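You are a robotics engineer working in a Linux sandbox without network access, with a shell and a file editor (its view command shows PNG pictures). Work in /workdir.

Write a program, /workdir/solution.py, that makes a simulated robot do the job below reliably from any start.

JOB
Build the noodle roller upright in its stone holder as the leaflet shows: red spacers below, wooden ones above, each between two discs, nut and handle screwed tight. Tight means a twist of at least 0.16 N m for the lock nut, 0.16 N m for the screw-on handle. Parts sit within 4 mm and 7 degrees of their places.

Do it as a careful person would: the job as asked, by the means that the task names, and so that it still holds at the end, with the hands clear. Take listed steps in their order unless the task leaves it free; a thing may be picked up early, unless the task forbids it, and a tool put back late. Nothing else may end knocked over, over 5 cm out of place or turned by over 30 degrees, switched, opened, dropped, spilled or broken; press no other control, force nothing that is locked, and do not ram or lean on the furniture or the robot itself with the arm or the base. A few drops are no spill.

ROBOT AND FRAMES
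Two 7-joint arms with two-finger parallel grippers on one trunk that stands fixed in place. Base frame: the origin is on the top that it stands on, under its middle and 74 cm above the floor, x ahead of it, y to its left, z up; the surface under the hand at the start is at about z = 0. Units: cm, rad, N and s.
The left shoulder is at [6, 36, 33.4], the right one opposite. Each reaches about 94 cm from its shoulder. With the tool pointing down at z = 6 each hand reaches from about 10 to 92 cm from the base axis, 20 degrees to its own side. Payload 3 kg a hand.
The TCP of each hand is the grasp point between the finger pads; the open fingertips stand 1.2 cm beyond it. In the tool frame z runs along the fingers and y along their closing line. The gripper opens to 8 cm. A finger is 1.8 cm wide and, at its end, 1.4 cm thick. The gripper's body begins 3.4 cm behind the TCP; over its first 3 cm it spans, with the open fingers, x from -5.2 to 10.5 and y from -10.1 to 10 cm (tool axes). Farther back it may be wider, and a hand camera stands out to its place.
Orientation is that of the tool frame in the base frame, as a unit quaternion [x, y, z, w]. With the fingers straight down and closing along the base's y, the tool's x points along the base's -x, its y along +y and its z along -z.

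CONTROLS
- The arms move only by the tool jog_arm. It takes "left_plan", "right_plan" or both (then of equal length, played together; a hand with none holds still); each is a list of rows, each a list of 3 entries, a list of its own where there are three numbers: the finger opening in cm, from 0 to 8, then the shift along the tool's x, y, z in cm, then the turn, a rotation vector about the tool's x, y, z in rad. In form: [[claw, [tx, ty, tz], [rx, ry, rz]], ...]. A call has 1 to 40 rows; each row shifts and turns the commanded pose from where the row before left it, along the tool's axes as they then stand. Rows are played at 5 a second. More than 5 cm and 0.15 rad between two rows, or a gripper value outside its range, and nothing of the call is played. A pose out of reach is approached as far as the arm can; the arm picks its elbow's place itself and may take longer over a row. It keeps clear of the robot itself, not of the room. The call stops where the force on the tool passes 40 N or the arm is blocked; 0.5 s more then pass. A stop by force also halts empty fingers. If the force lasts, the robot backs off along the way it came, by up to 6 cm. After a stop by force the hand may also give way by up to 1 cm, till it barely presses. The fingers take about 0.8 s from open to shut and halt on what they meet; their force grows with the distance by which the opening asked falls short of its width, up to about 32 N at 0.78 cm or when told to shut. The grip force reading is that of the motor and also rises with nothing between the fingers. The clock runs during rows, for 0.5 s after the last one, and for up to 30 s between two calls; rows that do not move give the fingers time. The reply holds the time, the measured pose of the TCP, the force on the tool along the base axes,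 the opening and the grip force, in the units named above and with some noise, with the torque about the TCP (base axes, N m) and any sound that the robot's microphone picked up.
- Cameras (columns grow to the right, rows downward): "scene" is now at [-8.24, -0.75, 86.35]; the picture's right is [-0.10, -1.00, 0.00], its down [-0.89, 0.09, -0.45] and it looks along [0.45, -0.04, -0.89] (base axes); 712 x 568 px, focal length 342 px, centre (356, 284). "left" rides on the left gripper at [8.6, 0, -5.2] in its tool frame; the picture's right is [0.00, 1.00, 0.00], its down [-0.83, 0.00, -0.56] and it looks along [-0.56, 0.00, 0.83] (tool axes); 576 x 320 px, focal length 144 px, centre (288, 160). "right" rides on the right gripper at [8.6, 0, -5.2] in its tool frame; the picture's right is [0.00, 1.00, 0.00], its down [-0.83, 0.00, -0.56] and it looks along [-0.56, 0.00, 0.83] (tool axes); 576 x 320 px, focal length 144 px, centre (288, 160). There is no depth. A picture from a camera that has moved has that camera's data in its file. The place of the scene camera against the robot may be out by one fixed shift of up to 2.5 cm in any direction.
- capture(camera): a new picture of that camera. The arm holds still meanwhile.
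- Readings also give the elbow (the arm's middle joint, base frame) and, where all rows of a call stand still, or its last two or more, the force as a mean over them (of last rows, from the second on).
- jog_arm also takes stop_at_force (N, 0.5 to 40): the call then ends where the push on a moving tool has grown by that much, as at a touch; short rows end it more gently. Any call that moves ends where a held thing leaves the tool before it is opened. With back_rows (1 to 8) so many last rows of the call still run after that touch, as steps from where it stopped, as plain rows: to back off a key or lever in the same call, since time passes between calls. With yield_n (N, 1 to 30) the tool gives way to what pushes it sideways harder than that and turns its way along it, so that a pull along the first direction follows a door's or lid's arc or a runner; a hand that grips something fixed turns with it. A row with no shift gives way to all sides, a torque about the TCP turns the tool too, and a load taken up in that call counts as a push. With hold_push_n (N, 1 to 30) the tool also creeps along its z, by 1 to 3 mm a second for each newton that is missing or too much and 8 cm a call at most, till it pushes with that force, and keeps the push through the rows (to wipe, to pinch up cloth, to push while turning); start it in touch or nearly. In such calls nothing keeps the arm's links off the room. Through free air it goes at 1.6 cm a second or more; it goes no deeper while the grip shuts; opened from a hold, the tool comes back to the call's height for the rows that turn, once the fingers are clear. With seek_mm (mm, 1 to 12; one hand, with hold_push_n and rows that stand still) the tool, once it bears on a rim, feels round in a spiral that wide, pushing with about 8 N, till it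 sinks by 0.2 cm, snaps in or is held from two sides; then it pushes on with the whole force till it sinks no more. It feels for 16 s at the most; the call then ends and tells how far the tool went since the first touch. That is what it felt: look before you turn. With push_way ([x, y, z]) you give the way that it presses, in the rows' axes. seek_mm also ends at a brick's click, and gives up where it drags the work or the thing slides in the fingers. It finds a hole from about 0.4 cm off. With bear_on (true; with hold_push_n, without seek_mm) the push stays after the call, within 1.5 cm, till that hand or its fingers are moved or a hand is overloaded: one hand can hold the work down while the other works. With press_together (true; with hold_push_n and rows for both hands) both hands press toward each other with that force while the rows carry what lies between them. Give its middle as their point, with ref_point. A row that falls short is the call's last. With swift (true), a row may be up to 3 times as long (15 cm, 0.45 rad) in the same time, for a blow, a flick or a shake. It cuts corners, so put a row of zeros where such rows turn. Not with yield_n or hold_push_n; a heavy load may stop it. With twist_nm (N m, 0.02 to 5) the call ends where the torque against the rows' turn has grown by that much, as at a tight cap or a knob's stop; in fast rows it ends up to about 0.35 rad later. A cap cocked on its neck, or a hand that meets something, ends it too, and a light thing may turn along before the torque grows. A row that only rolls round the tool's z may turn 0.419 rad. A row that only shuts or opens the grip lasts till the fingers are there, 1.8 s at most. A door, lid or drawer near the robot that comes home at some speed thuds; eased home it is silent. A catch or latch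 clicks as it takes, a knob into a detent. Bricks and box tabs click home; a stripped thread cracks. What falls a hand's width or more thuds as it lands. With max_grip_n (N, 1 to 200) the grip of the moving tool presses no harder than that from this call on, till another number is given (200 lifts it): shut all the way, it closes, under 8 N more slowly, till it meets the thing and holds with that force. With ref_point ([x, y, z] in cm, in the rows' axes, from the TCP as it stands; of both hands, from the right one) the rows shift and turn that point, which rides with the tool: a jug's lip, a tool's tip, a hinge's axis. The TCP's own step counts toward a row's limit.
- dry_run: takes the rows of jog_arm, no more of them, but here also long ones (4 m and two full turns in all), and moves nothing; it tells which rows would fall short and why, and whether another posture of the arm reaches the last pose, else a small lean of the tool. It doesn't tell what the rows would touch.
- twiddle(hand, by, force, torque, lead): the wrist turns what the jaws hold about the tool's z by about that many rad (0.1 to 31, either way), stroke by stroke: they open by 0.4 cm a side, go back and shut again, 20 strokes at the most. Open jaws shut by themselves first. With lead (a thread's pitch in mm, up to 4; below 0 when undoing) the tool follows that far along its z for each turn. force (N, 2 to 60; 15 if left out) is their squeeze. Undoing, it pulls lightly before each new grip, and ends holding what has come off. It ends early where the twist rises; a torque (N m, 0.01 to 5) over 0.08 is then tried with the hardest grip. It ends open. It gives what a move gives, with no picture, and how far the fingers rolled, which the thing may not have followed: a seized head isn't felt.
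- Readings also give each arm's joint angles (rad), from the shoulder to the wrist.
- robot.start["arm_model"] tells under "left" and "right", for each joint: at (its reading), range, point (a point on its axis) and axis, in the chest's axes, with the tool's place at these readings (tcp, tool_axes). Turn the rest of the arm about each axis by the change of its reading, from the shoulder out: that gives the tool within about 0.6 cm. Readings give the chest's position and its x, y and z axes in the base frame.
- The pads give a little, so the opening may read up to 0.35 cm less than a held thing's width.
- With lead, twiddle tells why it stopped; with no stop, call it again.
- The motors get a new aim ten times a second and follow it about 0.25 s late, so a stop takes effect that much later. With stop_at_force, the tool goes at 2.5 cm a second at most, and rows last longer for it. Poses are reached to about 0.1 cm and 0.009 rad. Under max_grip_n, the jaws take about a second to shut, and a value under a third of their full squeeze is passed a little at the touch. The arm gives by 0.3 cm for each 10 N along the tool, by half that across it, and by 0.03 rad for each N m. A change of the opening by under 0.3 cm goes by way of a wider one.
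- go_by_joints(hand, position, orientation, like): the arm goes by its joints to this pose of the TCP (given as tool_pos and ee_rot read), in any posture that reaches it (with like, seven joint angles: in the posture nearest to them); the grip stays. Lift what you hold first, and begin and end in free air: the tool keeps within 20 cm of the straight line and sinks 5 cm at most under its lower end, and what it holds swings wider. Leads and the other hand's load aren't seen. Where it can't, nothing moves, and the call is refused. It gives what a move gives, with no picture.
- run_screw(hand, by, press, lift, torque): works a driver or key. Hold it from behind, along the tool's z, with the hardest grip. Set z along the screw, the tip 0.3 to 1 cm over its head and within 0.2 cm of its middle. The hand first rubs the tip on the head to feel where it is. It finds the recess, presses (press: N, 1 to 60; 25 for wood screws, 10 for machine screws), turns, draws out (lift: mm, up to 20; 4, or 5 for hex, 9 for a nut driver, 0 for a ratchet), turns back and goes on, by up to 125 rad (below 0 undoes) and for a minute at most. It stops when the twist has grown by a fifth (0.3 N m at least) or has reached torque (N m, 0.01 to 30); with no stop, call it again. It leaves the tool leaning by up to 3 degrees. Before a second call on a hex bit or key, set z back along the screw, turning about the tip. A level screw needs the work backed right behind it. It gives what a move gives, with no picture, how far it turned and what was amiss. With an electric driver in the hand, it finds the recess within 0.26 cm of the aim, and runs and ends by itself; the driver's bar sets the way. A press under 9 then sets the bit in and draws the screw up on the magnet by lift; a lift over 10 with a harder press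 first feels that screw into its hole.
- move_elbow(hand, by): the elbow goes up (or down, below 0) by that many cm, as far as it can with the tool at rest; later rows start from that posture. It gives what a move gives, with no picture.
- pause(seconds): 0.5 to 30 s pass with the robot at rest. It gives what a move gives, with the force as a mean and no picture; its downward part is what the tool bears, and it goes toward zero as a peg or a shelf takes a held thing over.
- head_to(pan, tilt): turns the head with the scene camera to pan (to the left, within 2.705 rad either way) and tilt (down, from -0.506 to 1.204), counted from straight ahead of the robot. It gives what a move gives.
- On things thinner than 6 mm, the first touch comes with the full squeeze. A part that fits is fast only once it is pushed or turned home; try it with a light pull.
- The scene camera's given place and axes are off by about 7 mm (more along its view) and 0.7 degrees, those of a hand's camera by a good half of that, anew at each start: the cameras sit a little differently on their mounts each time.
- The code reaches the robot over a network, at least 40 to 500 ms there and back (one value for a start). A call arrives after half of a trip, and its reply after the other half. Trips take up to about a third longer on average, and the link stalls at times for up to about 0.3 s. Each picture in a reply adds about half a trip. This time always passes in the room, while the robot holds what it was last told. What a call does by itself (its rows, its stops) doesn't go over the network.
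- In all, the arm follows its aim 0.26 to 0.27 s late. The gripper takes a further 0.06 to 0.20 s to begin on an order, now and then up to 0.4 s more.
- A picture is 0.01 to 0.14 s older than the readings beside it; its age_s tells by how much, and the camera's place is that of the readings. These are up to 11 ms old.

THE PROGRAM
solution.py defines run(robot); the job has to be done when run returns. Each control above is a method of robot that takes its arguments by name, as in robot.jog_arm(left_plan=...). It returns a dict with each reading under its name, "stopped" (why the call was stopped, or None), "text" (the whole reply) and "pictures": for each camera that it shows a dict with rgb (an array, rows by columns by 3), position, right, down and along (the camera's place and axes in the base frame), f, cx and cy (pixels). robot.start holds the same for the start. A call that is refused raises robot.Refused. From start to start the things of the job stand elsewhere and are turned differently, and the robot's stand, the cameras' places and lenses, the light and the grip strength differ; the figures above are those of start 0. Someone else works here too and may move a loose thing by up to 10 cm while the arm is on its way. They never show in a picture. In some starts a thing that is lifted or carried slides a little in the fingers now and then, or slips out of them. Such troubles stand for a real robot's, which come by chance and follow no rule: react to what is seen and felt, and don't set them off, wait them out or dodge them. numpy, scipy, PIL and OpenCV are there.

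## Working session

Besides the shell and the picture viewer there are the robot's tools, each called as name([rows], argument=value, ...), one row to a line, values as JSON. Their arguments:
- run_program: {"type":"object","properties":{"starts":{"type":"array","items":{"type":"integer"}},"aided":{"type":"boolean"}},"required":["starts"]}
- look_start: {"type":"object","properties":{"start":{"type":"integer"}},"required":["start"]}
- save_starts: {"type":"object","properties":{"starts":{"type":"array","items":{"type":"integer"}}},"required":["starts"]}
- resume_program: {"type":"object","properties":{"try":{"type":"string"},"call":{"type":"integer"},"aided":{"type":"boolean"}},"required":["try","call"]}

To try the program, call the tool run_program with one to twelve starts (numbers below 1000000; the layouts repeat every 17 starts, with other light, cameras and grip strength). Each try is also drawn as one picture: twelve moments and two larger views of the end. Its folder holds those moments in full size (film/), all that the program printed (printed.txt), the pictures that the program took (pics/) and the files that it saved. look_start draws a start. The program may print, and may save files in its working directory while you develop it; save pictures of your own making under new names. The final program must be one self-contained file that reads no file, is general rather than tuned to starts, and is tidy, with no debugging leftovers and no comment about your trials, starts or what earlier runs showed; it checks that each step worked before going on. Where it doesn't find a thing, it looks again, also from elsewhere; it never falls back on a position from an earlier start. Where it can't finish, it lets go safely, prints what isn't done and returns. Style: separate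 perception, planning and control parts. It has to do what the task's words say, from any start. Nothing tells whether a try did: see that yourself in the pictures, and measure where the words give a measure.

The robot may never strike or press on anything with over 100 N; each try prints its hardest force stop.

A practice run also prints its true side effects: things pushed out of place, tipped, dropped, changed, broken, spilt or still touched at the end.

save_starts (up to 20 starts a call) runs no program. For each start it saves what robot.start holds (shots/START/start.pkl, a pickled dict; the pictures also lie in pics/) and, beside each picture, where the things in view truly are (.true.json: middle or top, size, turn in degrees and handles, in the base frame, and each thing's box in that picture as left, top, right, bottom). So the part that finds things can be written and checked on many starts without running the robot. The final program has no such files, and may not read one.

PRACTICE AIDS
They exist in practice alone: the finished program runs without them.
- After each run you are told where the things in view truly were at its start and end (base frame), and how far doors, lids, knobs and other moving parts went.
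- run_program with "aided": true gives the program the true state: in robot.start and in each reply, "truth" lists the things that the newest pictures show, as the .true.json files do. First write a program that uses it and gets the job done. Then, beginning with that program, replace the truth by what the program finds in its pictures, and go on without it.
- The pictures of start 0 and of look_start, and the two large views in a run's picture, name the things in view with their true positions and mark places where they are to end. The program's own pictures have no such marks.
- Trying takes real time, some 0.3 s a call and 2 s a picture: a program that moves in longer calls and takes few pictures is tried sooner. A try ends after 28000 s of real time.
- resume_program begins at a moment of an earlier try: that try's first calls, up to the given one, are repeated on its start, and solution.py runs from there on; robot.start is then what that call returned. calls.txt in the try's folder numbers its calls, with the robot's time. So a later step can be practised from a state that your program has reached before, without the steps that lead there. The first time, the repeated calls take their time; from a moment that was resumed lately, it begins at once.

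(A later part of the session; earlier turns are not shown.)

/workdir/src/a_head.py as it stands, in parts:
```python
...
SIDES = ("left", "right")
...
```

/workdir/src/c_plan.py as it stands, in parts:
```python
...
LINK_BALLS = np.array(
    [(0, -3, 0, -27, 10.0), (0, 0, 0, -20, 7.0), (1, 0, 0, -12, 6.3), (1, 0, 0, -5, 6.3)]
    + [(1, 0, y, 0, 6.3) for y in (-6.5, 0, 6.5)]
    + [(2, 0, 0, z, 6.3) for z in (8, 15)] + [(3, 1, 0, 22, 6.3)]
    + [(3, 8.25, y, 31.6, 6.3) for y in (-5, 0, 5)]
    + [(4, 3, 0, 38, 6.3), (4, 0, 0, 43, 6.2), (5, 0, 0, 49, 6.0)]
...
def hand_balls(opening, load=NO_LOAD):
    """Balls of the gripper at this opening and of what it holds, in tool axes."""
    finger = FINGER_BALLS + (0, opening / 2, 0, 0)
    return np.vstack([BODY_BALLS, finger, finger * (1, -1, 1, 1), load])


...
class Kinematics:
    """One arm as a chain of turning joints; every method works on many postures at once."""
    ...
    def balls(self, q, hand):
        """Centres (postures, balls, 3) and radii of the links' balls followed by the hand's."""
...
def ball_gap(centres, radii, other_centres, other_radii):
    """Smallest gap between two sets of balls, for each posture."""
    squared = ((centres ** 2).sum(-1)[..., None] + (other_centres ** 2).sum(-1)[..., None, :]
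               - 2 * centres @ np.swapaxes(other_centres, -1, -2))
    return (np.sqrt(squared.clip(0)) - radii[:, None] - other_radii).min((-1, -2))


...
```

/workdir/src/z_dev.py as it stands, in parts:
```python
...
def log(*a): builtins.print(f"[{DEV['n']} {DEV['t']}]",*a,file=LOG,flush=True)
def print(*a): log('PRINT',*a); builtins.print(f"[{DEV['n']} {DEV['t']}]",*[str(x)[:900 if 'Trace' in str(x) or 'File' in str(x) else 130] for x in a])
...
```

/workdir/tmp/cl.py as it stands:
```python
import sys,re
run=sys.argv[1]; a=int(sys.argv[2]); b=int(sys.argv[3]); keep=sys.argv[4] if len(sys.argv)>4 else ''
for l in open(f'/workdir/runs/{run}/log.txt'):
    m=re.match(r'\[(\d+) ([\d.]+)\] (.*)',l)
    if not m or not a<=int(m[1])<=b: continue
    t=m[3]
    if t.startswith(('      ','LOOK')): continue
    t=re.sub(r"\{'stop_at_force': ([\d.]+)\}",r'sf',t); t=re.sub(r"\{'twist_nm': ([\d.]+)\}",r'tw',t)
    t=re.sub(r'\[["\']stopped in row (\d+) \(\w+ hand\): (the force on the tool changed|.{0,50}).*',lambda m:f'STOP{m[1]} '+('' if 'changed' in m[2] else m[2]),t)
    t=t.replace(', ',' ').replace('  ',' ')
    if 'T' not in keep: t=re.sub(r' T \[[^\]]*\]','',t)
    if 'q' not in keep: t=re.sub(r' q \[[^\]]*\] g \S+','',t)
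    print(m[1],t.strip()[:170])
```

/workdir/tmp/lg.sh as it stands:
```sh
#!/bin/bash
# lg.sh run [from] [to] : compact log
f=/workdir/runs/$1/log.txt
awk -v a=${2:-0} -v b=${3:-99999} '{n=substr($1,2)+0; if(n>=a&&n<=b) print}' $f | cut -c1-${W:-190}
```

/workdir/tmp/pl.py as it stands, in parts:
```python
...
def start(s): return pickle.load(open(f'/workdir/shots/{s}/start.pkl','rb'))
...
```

```bash
cd /workdir; W=250 tmp/lg.sh 019_start0 | grep -E "DRY|REAL" | cut -c1-500; python3 tmp/cl.py 019_start0 85 104 qT | cut -c1-175; echo ...; python3 tmp/cl.py 019_start0 140 999 qT | grep -v DRY | cut -c1-175 | tail -48
```

```text
[94 197.4] DRY ['stopped', 'text', 'right hand would fall short', 'truth', 'pictures'] right hand would fall short: row 1 (row 1: the arm would meet the robot's body; short by 6.8 cm and 0.0 rad; another posture of the arm reaches the last pose)
[139 284.5] DRY ['stopped', 'text', 'every row is in reach', 'truth', 'pictures'] every row is in reach
[147 299.5] DRY ['stopped', 'text', 'every row is in reach', 'truth', 'pictures'] every row is in reach
[166 340.3] DRY ['stopped', 'text', 'every row is in reach', 'truth', 'pictures'] every row is in reach
[175 357.4] DRY ['stopped', 'text', 'every row is in reach', 'truth', 'pictures'] every row is in reach
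[191 392.0] REAL 242 cpu 15 {'capture': array([26.  , 33.45]), 'jog_arm': array([ 38.  , 108.46]), 'refused': array([7.  , 3.36]), 'go_by_joints': array([30.  , 79.74]), 'dry_run': array([5.  , 3.42])}
85 STEP part 1 of the stack (disc)
87 r jog 1 [42.01 -45.98 33.01] F [0.5 0.1 -1.0] T [0.01 -0.02 0.0] w 6.8 q [ 0.57 -0.74 -0.75 2.58 -0.52 1.21 -1.59] g 0.0
88 REFUSED go_by_joints right [ 34.27 -26.34  9.7 ] it found no way there; nothing moved
89 r go_  [41.48 -39.68 21.16] F [0.1 0.1 0.7] T [-0.01 -0.02 -0.01] w 6.8 q [ 1.02 -0.86 -1.17 2.74 -0.98 1.1 -2.55] g 0.0
90 REFUSED go_by_joints right [ 34.27 -26.34  9.7 ] it found no way there; nothing moved
91 r go_  [39.19 -33.62 15.1] F [-0.2 0.0 -0.2] T [-0.02 0.02 0.0] w 6.8 q [ 1.26 -0.92 -1.39 2.83 -1.21 1.04 -3.02] g 0.1
92 REFUSED go_by_joints right [ 34.27 -26.34  9.7 ] it found no way there; nothing moved
93 r jog 9 [35.31 -27.69 10.7] F [0.6 -0.6 -0.1] T [0.0 0.0 0.03] w 6.8 q [ 1.33 -0.38 -1.31 2.95 -0.95 0.48 -3.64] g 0.0 ["right hand out of reach approached as far as the 
94 DRY ['stopped' 'text' 'right hand would fall short' 'truth' 'pictures'] right hand would fall short: row 1 (row 1: the arm would meet the robot's body; short by 6.8 cm an
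94 TRAVEL right 0.2s of 1247 cost 0.0 q [ 1.33 -0.38 -1.31 2.95 -0.95 0.48 -3.64]
95 NEAR disc [ 34.28 -26.34  2.2 ] moved [ 0.01 -0.  0. ] true[34.2 -26.3 2.2] tilt 0 err[ 0.08 -0.04 0. ]
96 r jog 2 [35.32 -27.7 10.72] F [0.4 0.5 -1.0] T [0.01 0.01 0.0] w 6.8 q [ 1.33 -0.39 -1.31 2.95 -0.95 0.48 -3.64] g 0.1
97 r jog 17 sf [35.32 -27.7 10.72] F [-0.4 1.1 0.2] T [0.01 -0.01 -0.01] w 6.8 q [ 1.33 -0.39 -1.31 2.95 -0.95 0.48 -3.64] g 0.1 ["right hand out of reach approached as far 
98 r jog 4 [35.32 -27.7 10.72] F [0.4 0.4 0.4] T [0.01 -0.03 0.01] w 6.8 q [ 1.33 -0.39 -1.31 2.95 -0.95 0.48 -3.64] g 0.0 ["right hand out of reach approached as far as the
99 r jog 4 [35.32 -27.7 10.72] F [0.2 0.0 0.4] T [-0.01 0.0 -0.03] w 6.8 q [ 1.33 -0.39 -1.31 2.95 -0.95 0.48 -3.64] g 0.1 ["right hand out of reach approached as far as the
100 r jog 4 [35.32 -27.7 10.72] F [0.4 -0.6 -0.4] T [-0.01 0.0 -0.02] w 6.8 q [ 1.33 -0.39 -1.31 2.95 -0.95 0.48 -3.64] g 0.1 ["right hand out of reach approached as far as t
101 r jog 2 [35.31 -27.77 10.62] F [0.2 0.7 0.0] T [-0.02 0.03 0.01] w 0.01 q [ 1.33 -0.38 -1.32 2.95 -0.95 0.47 -3.64] g 24.2
101 PRINT Setback in part 1 of the stack (disc): the disc is not in the fingers
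102 l jog 3 [42.0 36.05 33.01] F [-0.4 0.7 -0.5] T [0.02 0.02 -0.04] w 4.83 q [-1.83 1.28 2.15 2.55 -0.94 1.62 -1.1 ] g 0.0
103 r jog 3 [35.3 -27.77 10.61] F [-0.2 -0.9 0.4] T [0.02 0.01 0.0] w 4.81 q [ 1.33 -0.38 -1.32 2.95 -0.95 0.47 -3.64] g 0.0
103 TRAVEL left 0.0s of 9 cost 0.0 q [-1.83 1.28 2.15 2.55 -0.94 1.62 -1.1 ]
104 r go_  [41.95 -46.02 33.0] F [0.9 1.1 0.0] T [0.01 -0.03 0.01] w 4.81 q [ 0.41 -0.67 -0.62 2.59 -0.41 1.15 -1.68] g 0.0
104 TRAVEL right 0.0s of 9 cost 0.0 q [ 0.41 -0.67 -0.62 2.59 -0.41 1.15 -1.68]
...
143 r jog 2 [34.21 -26.35 2.65] F [0.0 -0.6 0.1] T [0.01 0.0 -0.01] w 5.05 q [-0.24 0.29 0.26 2.84 -1.28 0.08 -0.8 ] g 31.6
144 r jog 5 [34.23 -26.42 9.57] F [0.7 0.7 -0.2] T [0.02 0.03 0.0] w 5.05 q [-0.53 -0.2  1.05 3.  0.64 0.29 -2.19] g 31.6
145 r go_  [41.59 -18.31 31.36] F [-0.7 0.1 -0.6] T [-0.01 0.02 0.0] w 5.05 q [ 0.07 -0.64 0.45 2.77 0.25 0.69 -1.87] g 31.6
146 r go_  [36.51 -8.45 31.33] F [0.0 -1.4 -1.2] T [-0.03 0.02 0.02] w 5.05 q [ 0.57 -0.4  0.15 2.53 0.07 1.  -1.68] g 31.8
147 TRAVEL right 0.7s of 48 cost 0.0 q [ 0.57 -0.4  0.15 2.53 0.07 1.  -1.68]
148 TIP [36.53 -8.47 27.4 ] moved [-0.01 -0.  0. ] ([36.5 -8.5 14.2] 0 -87.0)
149 r jog 2 [36.52 -8.42 29.0] F [-0.3 0.0 0.5] T [-0.04 -0.01 0.01] w 5.05 q [ 0.57 -0.37 0.16 2.57 0.07 0.94 -1.68] g 32.3
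150 r jog 7 sf [36.58 -8.43 26.41] F [-1.1 0.2 -0.3] T [0.06 0.03 0.0] w 5.05 q [ 0.57 -0.32 0.16 2.6  0.07 0.86 -1.68] g 32.2
151 r jog 2 [36.58 -8.43 26.4] F [0.0 -0.3 -0.2] T [-0.02 -0.02 0.0] w 5.05 q [ 0.57 -0.32 0.16 2.6  0.07 0.86 -1.68] g 9.5
152 r jog 21 sf [36.28 -8.11 25.95] F [0.4 0.6 -0.5] T [0.01 0.04 0.0] w 5.0 q [ 0.48 0.13 0.75 2.42 -1.14 1.72 -0.53] g 8.6
154 r jog 34 sf [36.21 -8.14 9.83] F [-0.2 -0.1 0.2] T [0.0 -0.01 0.01] w 5.0 q [ 0.58 0.64 0.61 2.29 -1.32 1.78 -0.19] g 8.0
156 r jog 3 [36.21 -8.14 9.82] F [0.0 0.4 0.4] T [-0.02 0.03 0.04] w 6.81 q [ 0.58 0.64 0.61 2.29 -1.32 1.78 -0.19] g 0.1
157 r jog 14 sf [32.33 -4.24 9.77] F [0.1 -0.4 0.0] T [-0.02 0.01 0.0] w 6.81 q [ 0.68 0.7  0.64 2.21 -1.24 1.85 -0.17] g 0.0
158 ONTOP disc True
159 r go_  [24.69 -1.85 20.1] F [0.8 -0.4 0.2] T [0.02 0.03 -0.02] w 6.81 q [ 0.55 0.32 0.93 2.33 -0.94 1.72 -0.48] g 0.0
160 r go_  [46.92 0.66 33.47] F [0.6 -0.8 -0.4] T [-0.05 0.0 -0.03] w 6.81 q [ 0.46 0.42 0.7  1.79 -1.12 1.93 -0.58] g 0.0
161 r go_  [41.99 -46.05 32.96] F [-0.4 0.0 0.3] T [-0.02 0.01 0.03] w 6.81 q [ 0.33 -0.63 -0.56 2.59 -0.35 1.13 -1.73] g 0.0
161 TRAVEL right 0.4s of 9 cost 0.0 q [ 0.33 -0.63 -0.56 2.59 -0.35 1.13 -1.73]
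161 STEP part 2 of the stack (red spacer)
163 l jog 1 [41.99 35.98 32.98] F [0.2 -0.4 -1.4] T [0.02 0.03 0.0] w 4.83 q [-0.05 -0.58 0.05 2.64 0.03 1.09 -1.94] g 0.0
164 l go_  [42.05 24.32 20.94] F [-0.2 -1.1 0.3] T [-0.01 -0.01 0.01] w 4.83 q [-0.29 -0.35 0.91 2.76 -0.84 0.81 -0.1 ] g 0.1
165 l go_  [42.61 7.55 8.3] F [-0.1 0.3 -0.3] T [-0.03 -0.04 0.01] w 4.83 q [-0.47 0.55 1.02 2.44 -0.92 0.59 0.78] g 0.1
166 TRAVEL left 0.4s of 253 cost 0.0 q [-0.47 0.55 1.02 2.44 -0.92 0.59 0.78]
167 NEAR red spacer [42.65 7.56 0.62] moved [0.03 0.02 0. ] true[42.6 7.5 0.6] tilt 0 err[0.05 0.06 0.03]
168 l jog 2 [42.59 7.55 8.3] F [0.3 -0.6 0.0] T [0.01 -0.01 0.0] w 4.83 q [-0.47 0.55 1.02 2.44 -0.92 0.59 0.78] g 0.0
169 l jog 17 sf [42.74 7.49 1.41] F [-0.3 -0.5 0.5] T [0.02 -0.01 0.0] w 4.83 q [-0.27 0.7  0.77 2.36 -1.14 0.52 0.92] g 0.0
170 l jog 2 [42.74 7.49 1.41] F [-1.1 -0.4 0.6] T [0.02 -0.02 -0.01] w 2.71 q [-0.27 0.7  0.77 2.36 -1.14 0.52 0.92] g 32.2
171 l jog 5 [42.6 7.52 8.24] F [-0.2 -0.3 0.4] T [-0.02 0.03 -0.02] w 2.71 q [-0.46 0.55 1.01 2.44 -0.92 0.59 0.78] g 32.6
172 l go_  [13.18 14.13 12.96] F [0.4 0.1 -0.1] T [0.0 0.03 0.04] w 2.71 q [-0.74 0.64 1.84 2.88 -0.69 1.17 -0.02] g 31.9
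173 l go_  [22.16 -0.37 34.35] F [0.3 -0.1 -0.5] T [0.01 -0.01 -0.02] w 2.71 q [-0.79 0.83 2.09 2.36 -0.5  1.43 -0.61] g 31.8
174 l go_  [36.43 -8.5 31.97] F [0.4 0.0 -0.8] T [-0.01 0.03 -0.01] w 2.71 q [-0.48 0.79 1.71 2.06 -0.81 1.32 -1.34] g 32.1
175 TRAVEL left 0.8s of 48 cost 0.0 q [-0.48 0.79 1.71 2.06 -0.81 1.32 -1.34]
176 TIP [36.59 -8.49 27.4 ] moved [ 0.06 -0.02 0. ] ([36.5 -8.5 14.2] 0 -92.0)
177 l jog 2 [36.45 -8.53 29.65] F [0.1 -0.7 -0.8] T [-0.02 0.04 0.01] w 2.71 q [-0.47 0.8  1.67 2.09 -0.84 1.28 -1.33] g 32.1
178 l jog 2 [36.43 -8.49 29.75] F [-0.1 0.2 0.4] T [-0.01 -0.01 0.01] w 2.71 q [-0.47 0.8  1.67 2.09 -0.84 1.28 -1.33] g 32.3
179 l jog 8 sf [36.45 -8.43 26.76] F [-0.2 0.2 0.0] T [-0.05 0.01 0.0] w 2.71 q [-0.45 0.81 1.61 2.12 -0.87 1.22 -1.31] g 32.1
180 l jog 2 [36.46 -8.43 26.77] F [0.2 0.1 -1.0] T [0.05 0.0 0.02] w 2.71 q [-0.45 0.81 1.61 2.12 -0.87 1.22 -1.31] g 10.3
181 l jog 21 sf [35.79 -8.68 26.06] F [0.3 0.8 1.9] T [0.0 0.02 0.01] w 2.72 q [ 0.34 0.45 1.08 2.24 -1.63 1.75 -0.66] g 9.4
183 l jog 32 sf [35.7 -8.67 10.8] F [-0.1 -0.1 0.7] T [0.0 -0.02 -0.04] w 2.71 q [ 0.56 0.83 0.82 2.15 -1.81 1.87 -0.44] g 9.1
185 l jog 3 [35.7 -8.67 10.8] F [0.0 -0.3 0.0] T [-0.02 0.01 -0.01] w 4.82 q [ 0.56 0.83 0.82 2.15 -1.81 1.87 -0.44] g 0.0
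186 l jog 14 sf [30.45 -10.09 10.81] F [-0.5 1.4 0.2] T [0.0 0.0 -0.01] w 4.82 q [ 0.65 0.87 0.87 2.12 -1.74 1.95 -0.4 ] g 0.0
187 ONTOP red spacer True
188 l go_  [24.47 -4.56 14.69] F [-0.4 -0.5 0.3] T [0.03 0.02 0.02] w 4.82 q [ 0.32 0.46 1.11 2.35 -1.16 1.4 -0.64] g 0.1
189 l go_  [28.78 7.31 34.7] F [0.2 -0.1 0.8] T [-0.04 0.01 0.01] w 4.82 q [ 0.65 -0.25 0.84 2.62 -1.16 1.69 -1.05] g 0.0
190 l go_  [36.25 24.31 29.68] F [-0.8 0.0 0.5] T [-0.03 0.01 0.01] w 4.82 q [ 0.29 -0.42 0.45 2.63 -0.56 1.39 -1.5 ] g 0.0
191 l go_  [41.97 36.01 33.01] F [-0.2 -0.6 0.5] T [-0.01 -0.02 -0.04] w 4.82 q [-0.05 -0.59 0.05 2.64 0.03 1.09 -1.94] g 0.1
191 TRAVEL left 0.2s of 9 cost 0.0 q [-0.05 -0.59 0.05 2.64 0.03 1.09 -1.94]
191 REAL 242 cpu 15 {'capture': array([26.  33.45]) 'jog_arm': array([ 38.  108.46]) 'refused': array([7.  3.36]) 'go_by_joints': array([30.  79.74]) 'dry_run': array([5.  3.
```

```bash
cd /workdir/tmp; cat > p13.py <<'EOF'
from pl import *
import re
st=start(0); K={d:Kinematics(st,d) for d in SIDES}
link=None
def table(d,q,w=6.8):
    c,r=K[d].balls(np.array([q]),hand_balls(w)); link=np.r_[LINK_BALLS[:,0],np.full(len(hand_balls(w)),8)]
    return np.array([ball_gap(c[:,link==a],r[link==a],c[:,link==b],r[link==b])[0] for a,b in PAIRS])
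PAIRS=[(8,0),(8,1),(8,2),(7,0),(7,1),(6,1),(6,2),(5,1),(5,2),(8,5)]
print('                ',PAIRS)
for n,q in (('ok',[1.26,-.92,-1.39,2.83,-1.21,1.04,-3.02]),('refused',[1.5,-0.98,-1.61,2.92,-1.44,0.98,-3.49]),('blocked',[1.33,-0.38,-1.31,2.95,-0.95,0.48,-3.64]),('blocked soon',[0.72,0.22,-1.57,2.86,-2.45,-0.35,-2.03]),('ok',[-0.53,-0.2,1.05,3.,0.64,0.29,-2.19])):
    print(f'{n:14}',table('right',q).round(1))
A=[]
for f in glob.glob('/workdir/runs/01[789]*/log.txt'):
    for l in open(f):
        m=re.search(r'TRAVEL (\w+) .* cost [\d.]+ q \[(.*)\]',l)
        if m: A.append(np.r_[table(m[1],np.array(m[2].split(),float)),np.array(m[2].split(),float)])
A=np.array(A); print(len(A)); print(np.sort(A[:,:10],0)[:6].round(1)); print(np.sort(A[:,13])[-8:])
EOF
python3 p13.py; grep -h REFUSED ../runs/018_start[047]/log.txt | awk '{print $5,$6,$7,$8,$9}' | tr -d '[]' | awk '{printf "%s %d %d %d\n",$1,$2,$3,$4}' | sort | uniq -c | sort -rn | head -24 | tr '\n' ';'
```

```text
                 [(8, 0), (8, 1), (8, 2), (7, 0), (7, 1), (6, 1), (6, 2), (5, 1), (5, 2), (8, 5)]
ok             [20.  16.5 26.8 25.  16.4  9.9 18.   3.4  9.3  6.1]
refused        [12.5 13.2 23.3 19.4 13.9  7.  15.8 -0.3  6.9  5.2]
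blocked        [14.1 14.4 24.2 20.8 15.1  6.3 15.1  1.7  7.3  4.8]
blocked soon   [ 4.4  5.1 17.1 11.4  5.6  2.9  9.9  4.9  8.8  4.4]
ok             [12.9 13.6 23.7 15.9 12.8  5.6 13.8  3.9  6.6  4.2]
793
[[ 4.   3.8 11.7  8.4  4.1  2.2  9.3 -0.1  6.1  4.2]
 [ 4.   3.8 12.6  8.6  4.3  2.5  9.5  0.7  6.4  4.2]
 [ 4.   4.  12.6  8.6  4.3  2.6  9.5  1.   6.4  4.2]
 [ 4.1  4.7 12.7 10.4  5.4  2.6  9.7  1.1  6.7  4.2]
 [ 4.4  4.8 12.9 10.6  5.5  2.8  9.7  1.1  6.8  4.2]
 [ 4.4  4.9 13.  11.   5.6  2.9  9.9  1.4  6.8  4.2]]
[2.98 2.98 2.98 2.98 2.98 2.98 2.98 2.98]
     47 right 34 -48 9;     28 right 37 -34 9;     28 right 34 -26 9;     14 right 28 -54 9;     13 left 30 17 8;     12 right 36 -37 13;      8 right 36 -36 13;      8 right 34 -39 9;      8 right 30 -55 11;      7 right 36 -35 14;      7 left 32 18 8;      6 right 37 -27 10;      6 right 35 -49 11;      5 right 37 -42 10;      5 right 37 -30 12;      5 right 36 -49 12;      5 right 36 -28 11;      5 right 35 -29 14;      4 right 37 -47 12;      4 right 37 -29 12;      4 right 36 -32 12;      4 right 35 -33 16;      4 left 36 27 16;      3 right 38 -34 17;
```

```bash
cd /workdir && ls && wc -l src/*.py && cat tmp/build.sh && cat src/a_head.py
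```

```text
log.txt
pics
runs
shots
solution.py
src
start0
tmp
   193 src/a_head.py
   489 src/b_see.py
   413 src/c_plan.py
   164 src/d_act.py
   371 src/e_job.py
    90 src/kin0.py
    91 src/x_exp.py
    65 src/x_more.py
    93 src/z_dev.py
  1969 total
#!/bin/bash
# build.sh dev [stop-after] | final
cd /workdir; cat src/a_head.py src/b_see.py src/c_plan.py src/d_act.py src/e_job.py > solution.py
if [ "$1" = dev ]; then cat src/z_dev.py >> solution.py; echo "STOP_AFTER='$2'; RESUME='${3:+/workdir/runs/$3}'" >> solution.py; fi
python3 -c "import solution" && wc -l solution.py; rm -rf __pycache__
"""Builds the noodle roller in its stone holder.

The order is the leaflet's: spindle, three times a disc and a red spacer, three times a disc
and a wooden spacer, the last disc, the lock nut, the handle.  Lengths are in cm, angles in rad.
The file has five parts: geometry, perception, planning, control and the job itself.
"""
from collections import Counter
from dataclasses import dataclass, field

import cv2
import numpy as np
from scipy import ndimage
from scipy.optimize import least_squares
from scipy.spatial.transform import Rotation

# ======================================================================================
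# Geometry and the parts' measures
# ======================================================================================

EX, EY, UP = np.eye(3)
SIDES = ("left", "right")


def unit(v):
    v = np.asarray(v, float)
    return v / np.linalg.norm(v, axis=-1, keepdims=True)


def turn(vector):
    """Rotation matrix of a rotation vector."""
    return Rotation.from_rotvec(vector).as_matrix()


def turn_vector(matrix):
    return Rotation.from_matrix(matrix).as_rotvec()


def heading(angle):
    return np.array([np.cos(angle), np.sin(angle), 0.0])


def pointing_down(yaw, lean=0.0, roll=0.0):
    """Tool axes with the camera looking toward `yaw`; `lean` swings the fingertips that way."""
    return turn(UP * yaw) @ turn(EX * roll) @ turn(-EY * lean) @ np.diag([-1.0, 1.0, -1.0])


def pointing_sideways(bearing, dip):
    """Tool axes with the camera on top and the fingers toward `bearing`, `dip` below level."""
    forward = heading(bearing) * np.cos(dip) - UP * np.sin(dip)
    top = heading(bearing) * np.sin(dip) + UP * np.cos(dip)
    return np.array([top, np.cross(forward, top), forward]).T


def turn_onto(start, end):
    """The smallest rotation that takes one direction to another."""
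    normal = np.cross(start, end)
    return turn(normal * np.arctan2(np.linalg.norm(normal), start @ end) / max(np.linalg.norm(normal), 1e-9))


def square_to(axis):
    """Two unit vectors square to `axis` and to each other."""
    first = unit(np.cross(EY if abs(axis[1]) < 0.9 else EX, axis))
    return first, np.cross(axis, first)


@dataclass
class Pose:
    p: np.ndarray
    R: np.ndarray

    def to_base(self, point):
        return np.asarray(point) @ self.R.T + self.p

    def to_tool(self, point):
        return (np.asarray(point) - self.p) @ self.R

    def moved(self, shift):
        return Pose(self.p + shift, self.R)

    def turned(self, vector, about):
        rotation = turn(vector)
        return Pose(about + rotation @ (self.p - about), rotation @ self.R)

    def inverse(self):
        return Pose(-self.p @ self.R, self.R.T)


@dataclass(frozen=True)
class Kind:
    """A round part: `rings` (height from its middle, radius) span the piece of it that has
    the `colour`; `face` lists the radii of the edges on an end face."""
    name: str
    colour: str
    radius: float
    length: float
    rings: tuple
    face: tuple = ()


def drum(name, colour, radius, length, face=()):
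    return Kind(name, colour, radius, length, ((-length / 2, radius), (length / 2, radius)), face)


DISC = Kind("disc", "gold", 2.6, 0.6, ((0.0, 2.6),))
RED = drum("red spacer", "red", 1.4, 1.25, (0.62, 1.4))
WOOD = drum("wooden spacer", "wood", 1.4, 2.5, (0.62, 1.4))
NUT = drum("lock nut", "steel", 1.42, 1.1, (0.52, 1.38))
HANDLE = Kind("handle", "green", 1.3, 8.0, ((-2.6, 1.25), (3.5, 1.3), (4.0, 1.0)))
HOLDER = drum("holder", "stone", 5.6, 5.0, (1.55, 5.6))
GRIP = Kind("spindle's grip", "green", 1.3, 6.8, ((-3.4, 1.0), (-2.9, 1.3), (3.4, 1.25)))
THREAD = Kind("spindle's thread", "steel", 0.5, 3.0, ((-1.6, 0.5), (1.3, 0.5), (1.5, 0.38)), (0.38,))
SPINDLE = drum("spindle", "steel", 0.5, 26.4)
GRIP_AT, THREAD_AT = -9.75, 11.7                      # from the spindle's middle toward its tip
SPINDLE_SLOPE = -0.045                                # lying on its grip and its tip
LEAFLET_WIDTH, LEAFLET_DEPTH, LEAFLET_HEIGHT = 42.0, 19.3, 26.5
PEG_HEIGHT = 2.2                                      # of a disc's middle on the board
STACK = [DISC, RED] * 3 + [DISC, WOOD] * 3 + [DISC]   # from the bottom up
BORE_FLOOR, COLLAR_TOP = 1.0, 9.0                     # heights with the spindle in its holder
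TIP_HEIGHT = BORE_FLOOR + SPINDLE.length
SEATS = {NUT: 25.3, HANDLE: 29.9}                     # of their middles when screwed home
TRAVEL = 0.9                                          # from where the thread takes to the seat
PITCH = 0.15


@dataclass(eq=False)
class Thing:
    """A part with the place of its middle and its axis."""
    kind: Kind
    centre: np.ndarray
    axis: np.ndarray = field(default_factory=UP.copy)

    def ring(self, height, radius, count=48):
        first, second = square_to(self.axis)
        angles = np.linspace(0, 2 * np.pi, count, endpoint=False)[:, None]
        return self.centre + height * self.axis + radius * (np.cos(angles) * first + np.sin(angles) * second)

    def at(self, centre):
        return Thing(self.kind, np.asarray(centre, float), self.axis)

    def piece(self, kind, offset):
        return Thing(kind, self.centre + offset * self.axis, self.axis)

    def carried(self, pose):
        return Thing(self.kind, pose.to_base(self.centre), pose.R @ self.axis)

    @property
    def foot(self):
        return self.centre - self.kind.length / 2 * self.axis

    @property
    def upright(self):
        return abs(self.axis[2]) > 0.7

    def rods(self):
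        """Rounded rods (end, end, radius) that stand in for the thing."""
        if self.kind is SPINDLE:
            return self.piece(GRIP, GRIP_AT).rods() + [(self.foot, 2 * self.centre - self.foot, SPINDLE.radius)]
        half = max(self.kind.length / 2 - 0.6 * self.kind.radius, 0.01) * self.axis
        return [(self.centre - half, self.centre + half, self.kind.radius)]


def rod_distance(points, rods):
    """Distance from points to the nearest of some rods."""
    gap = np.full(points.shape[:-1], np.inf)
    for start, end, radius in rods:
        line, offset = np.subtract(end, start), points - start
        along = np.clip(offset @ line / (line @ line), 0, 1)
        gap = np.minimum(gap, np.linalg.norm(offset - along[..., None] * line, axis=-1) - radius)
    return gap


def drum_distance(points, centre, radius, top):
    """Distance from points to an upright drum on the table."""
    out, over = np.hypot(points[..., 0] - centre[0], points[..., 1] - centre[1]) - radius, points[..., 2] - top
    return np.hypot(out.clip(0), over.clip(0)) + np.maximum(out, over).clip(None, 0)


def leaflet_wedge(foot, yaw):
    """The folded leaflet as planes (normals, offsets), from the middle of its front foot."""
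    back, along = heading(yaw), heading(yaw + np.pi / 2)
    slopes = [unit(sign * back * LEAFLET_HEIGHT + UP * LEAFLET_DEPTH / 2) for sign in (-1, 1)]
    normals = np.array(slopes + [along, -along, UP])
    corners = foot + np.array([0 * UP, LEAFLET_DEPTH * back, LEAFLET_WIDTH / 2 * along,
                               -LEAFLET_WIDTH / 2 * along, LEAFLET_HEIGHT * UP])
    return normals, (normals * corners).sum(1)


def column(centre, radius, top):
    """An upright column as planes (normals, offsets)."""
    normals = np.array([heading(angle) for angle in np.arange(12) * np.pi / 6] + [UP])
    return normals, np.r_[normals[:12] @ centre + radius, top]
```

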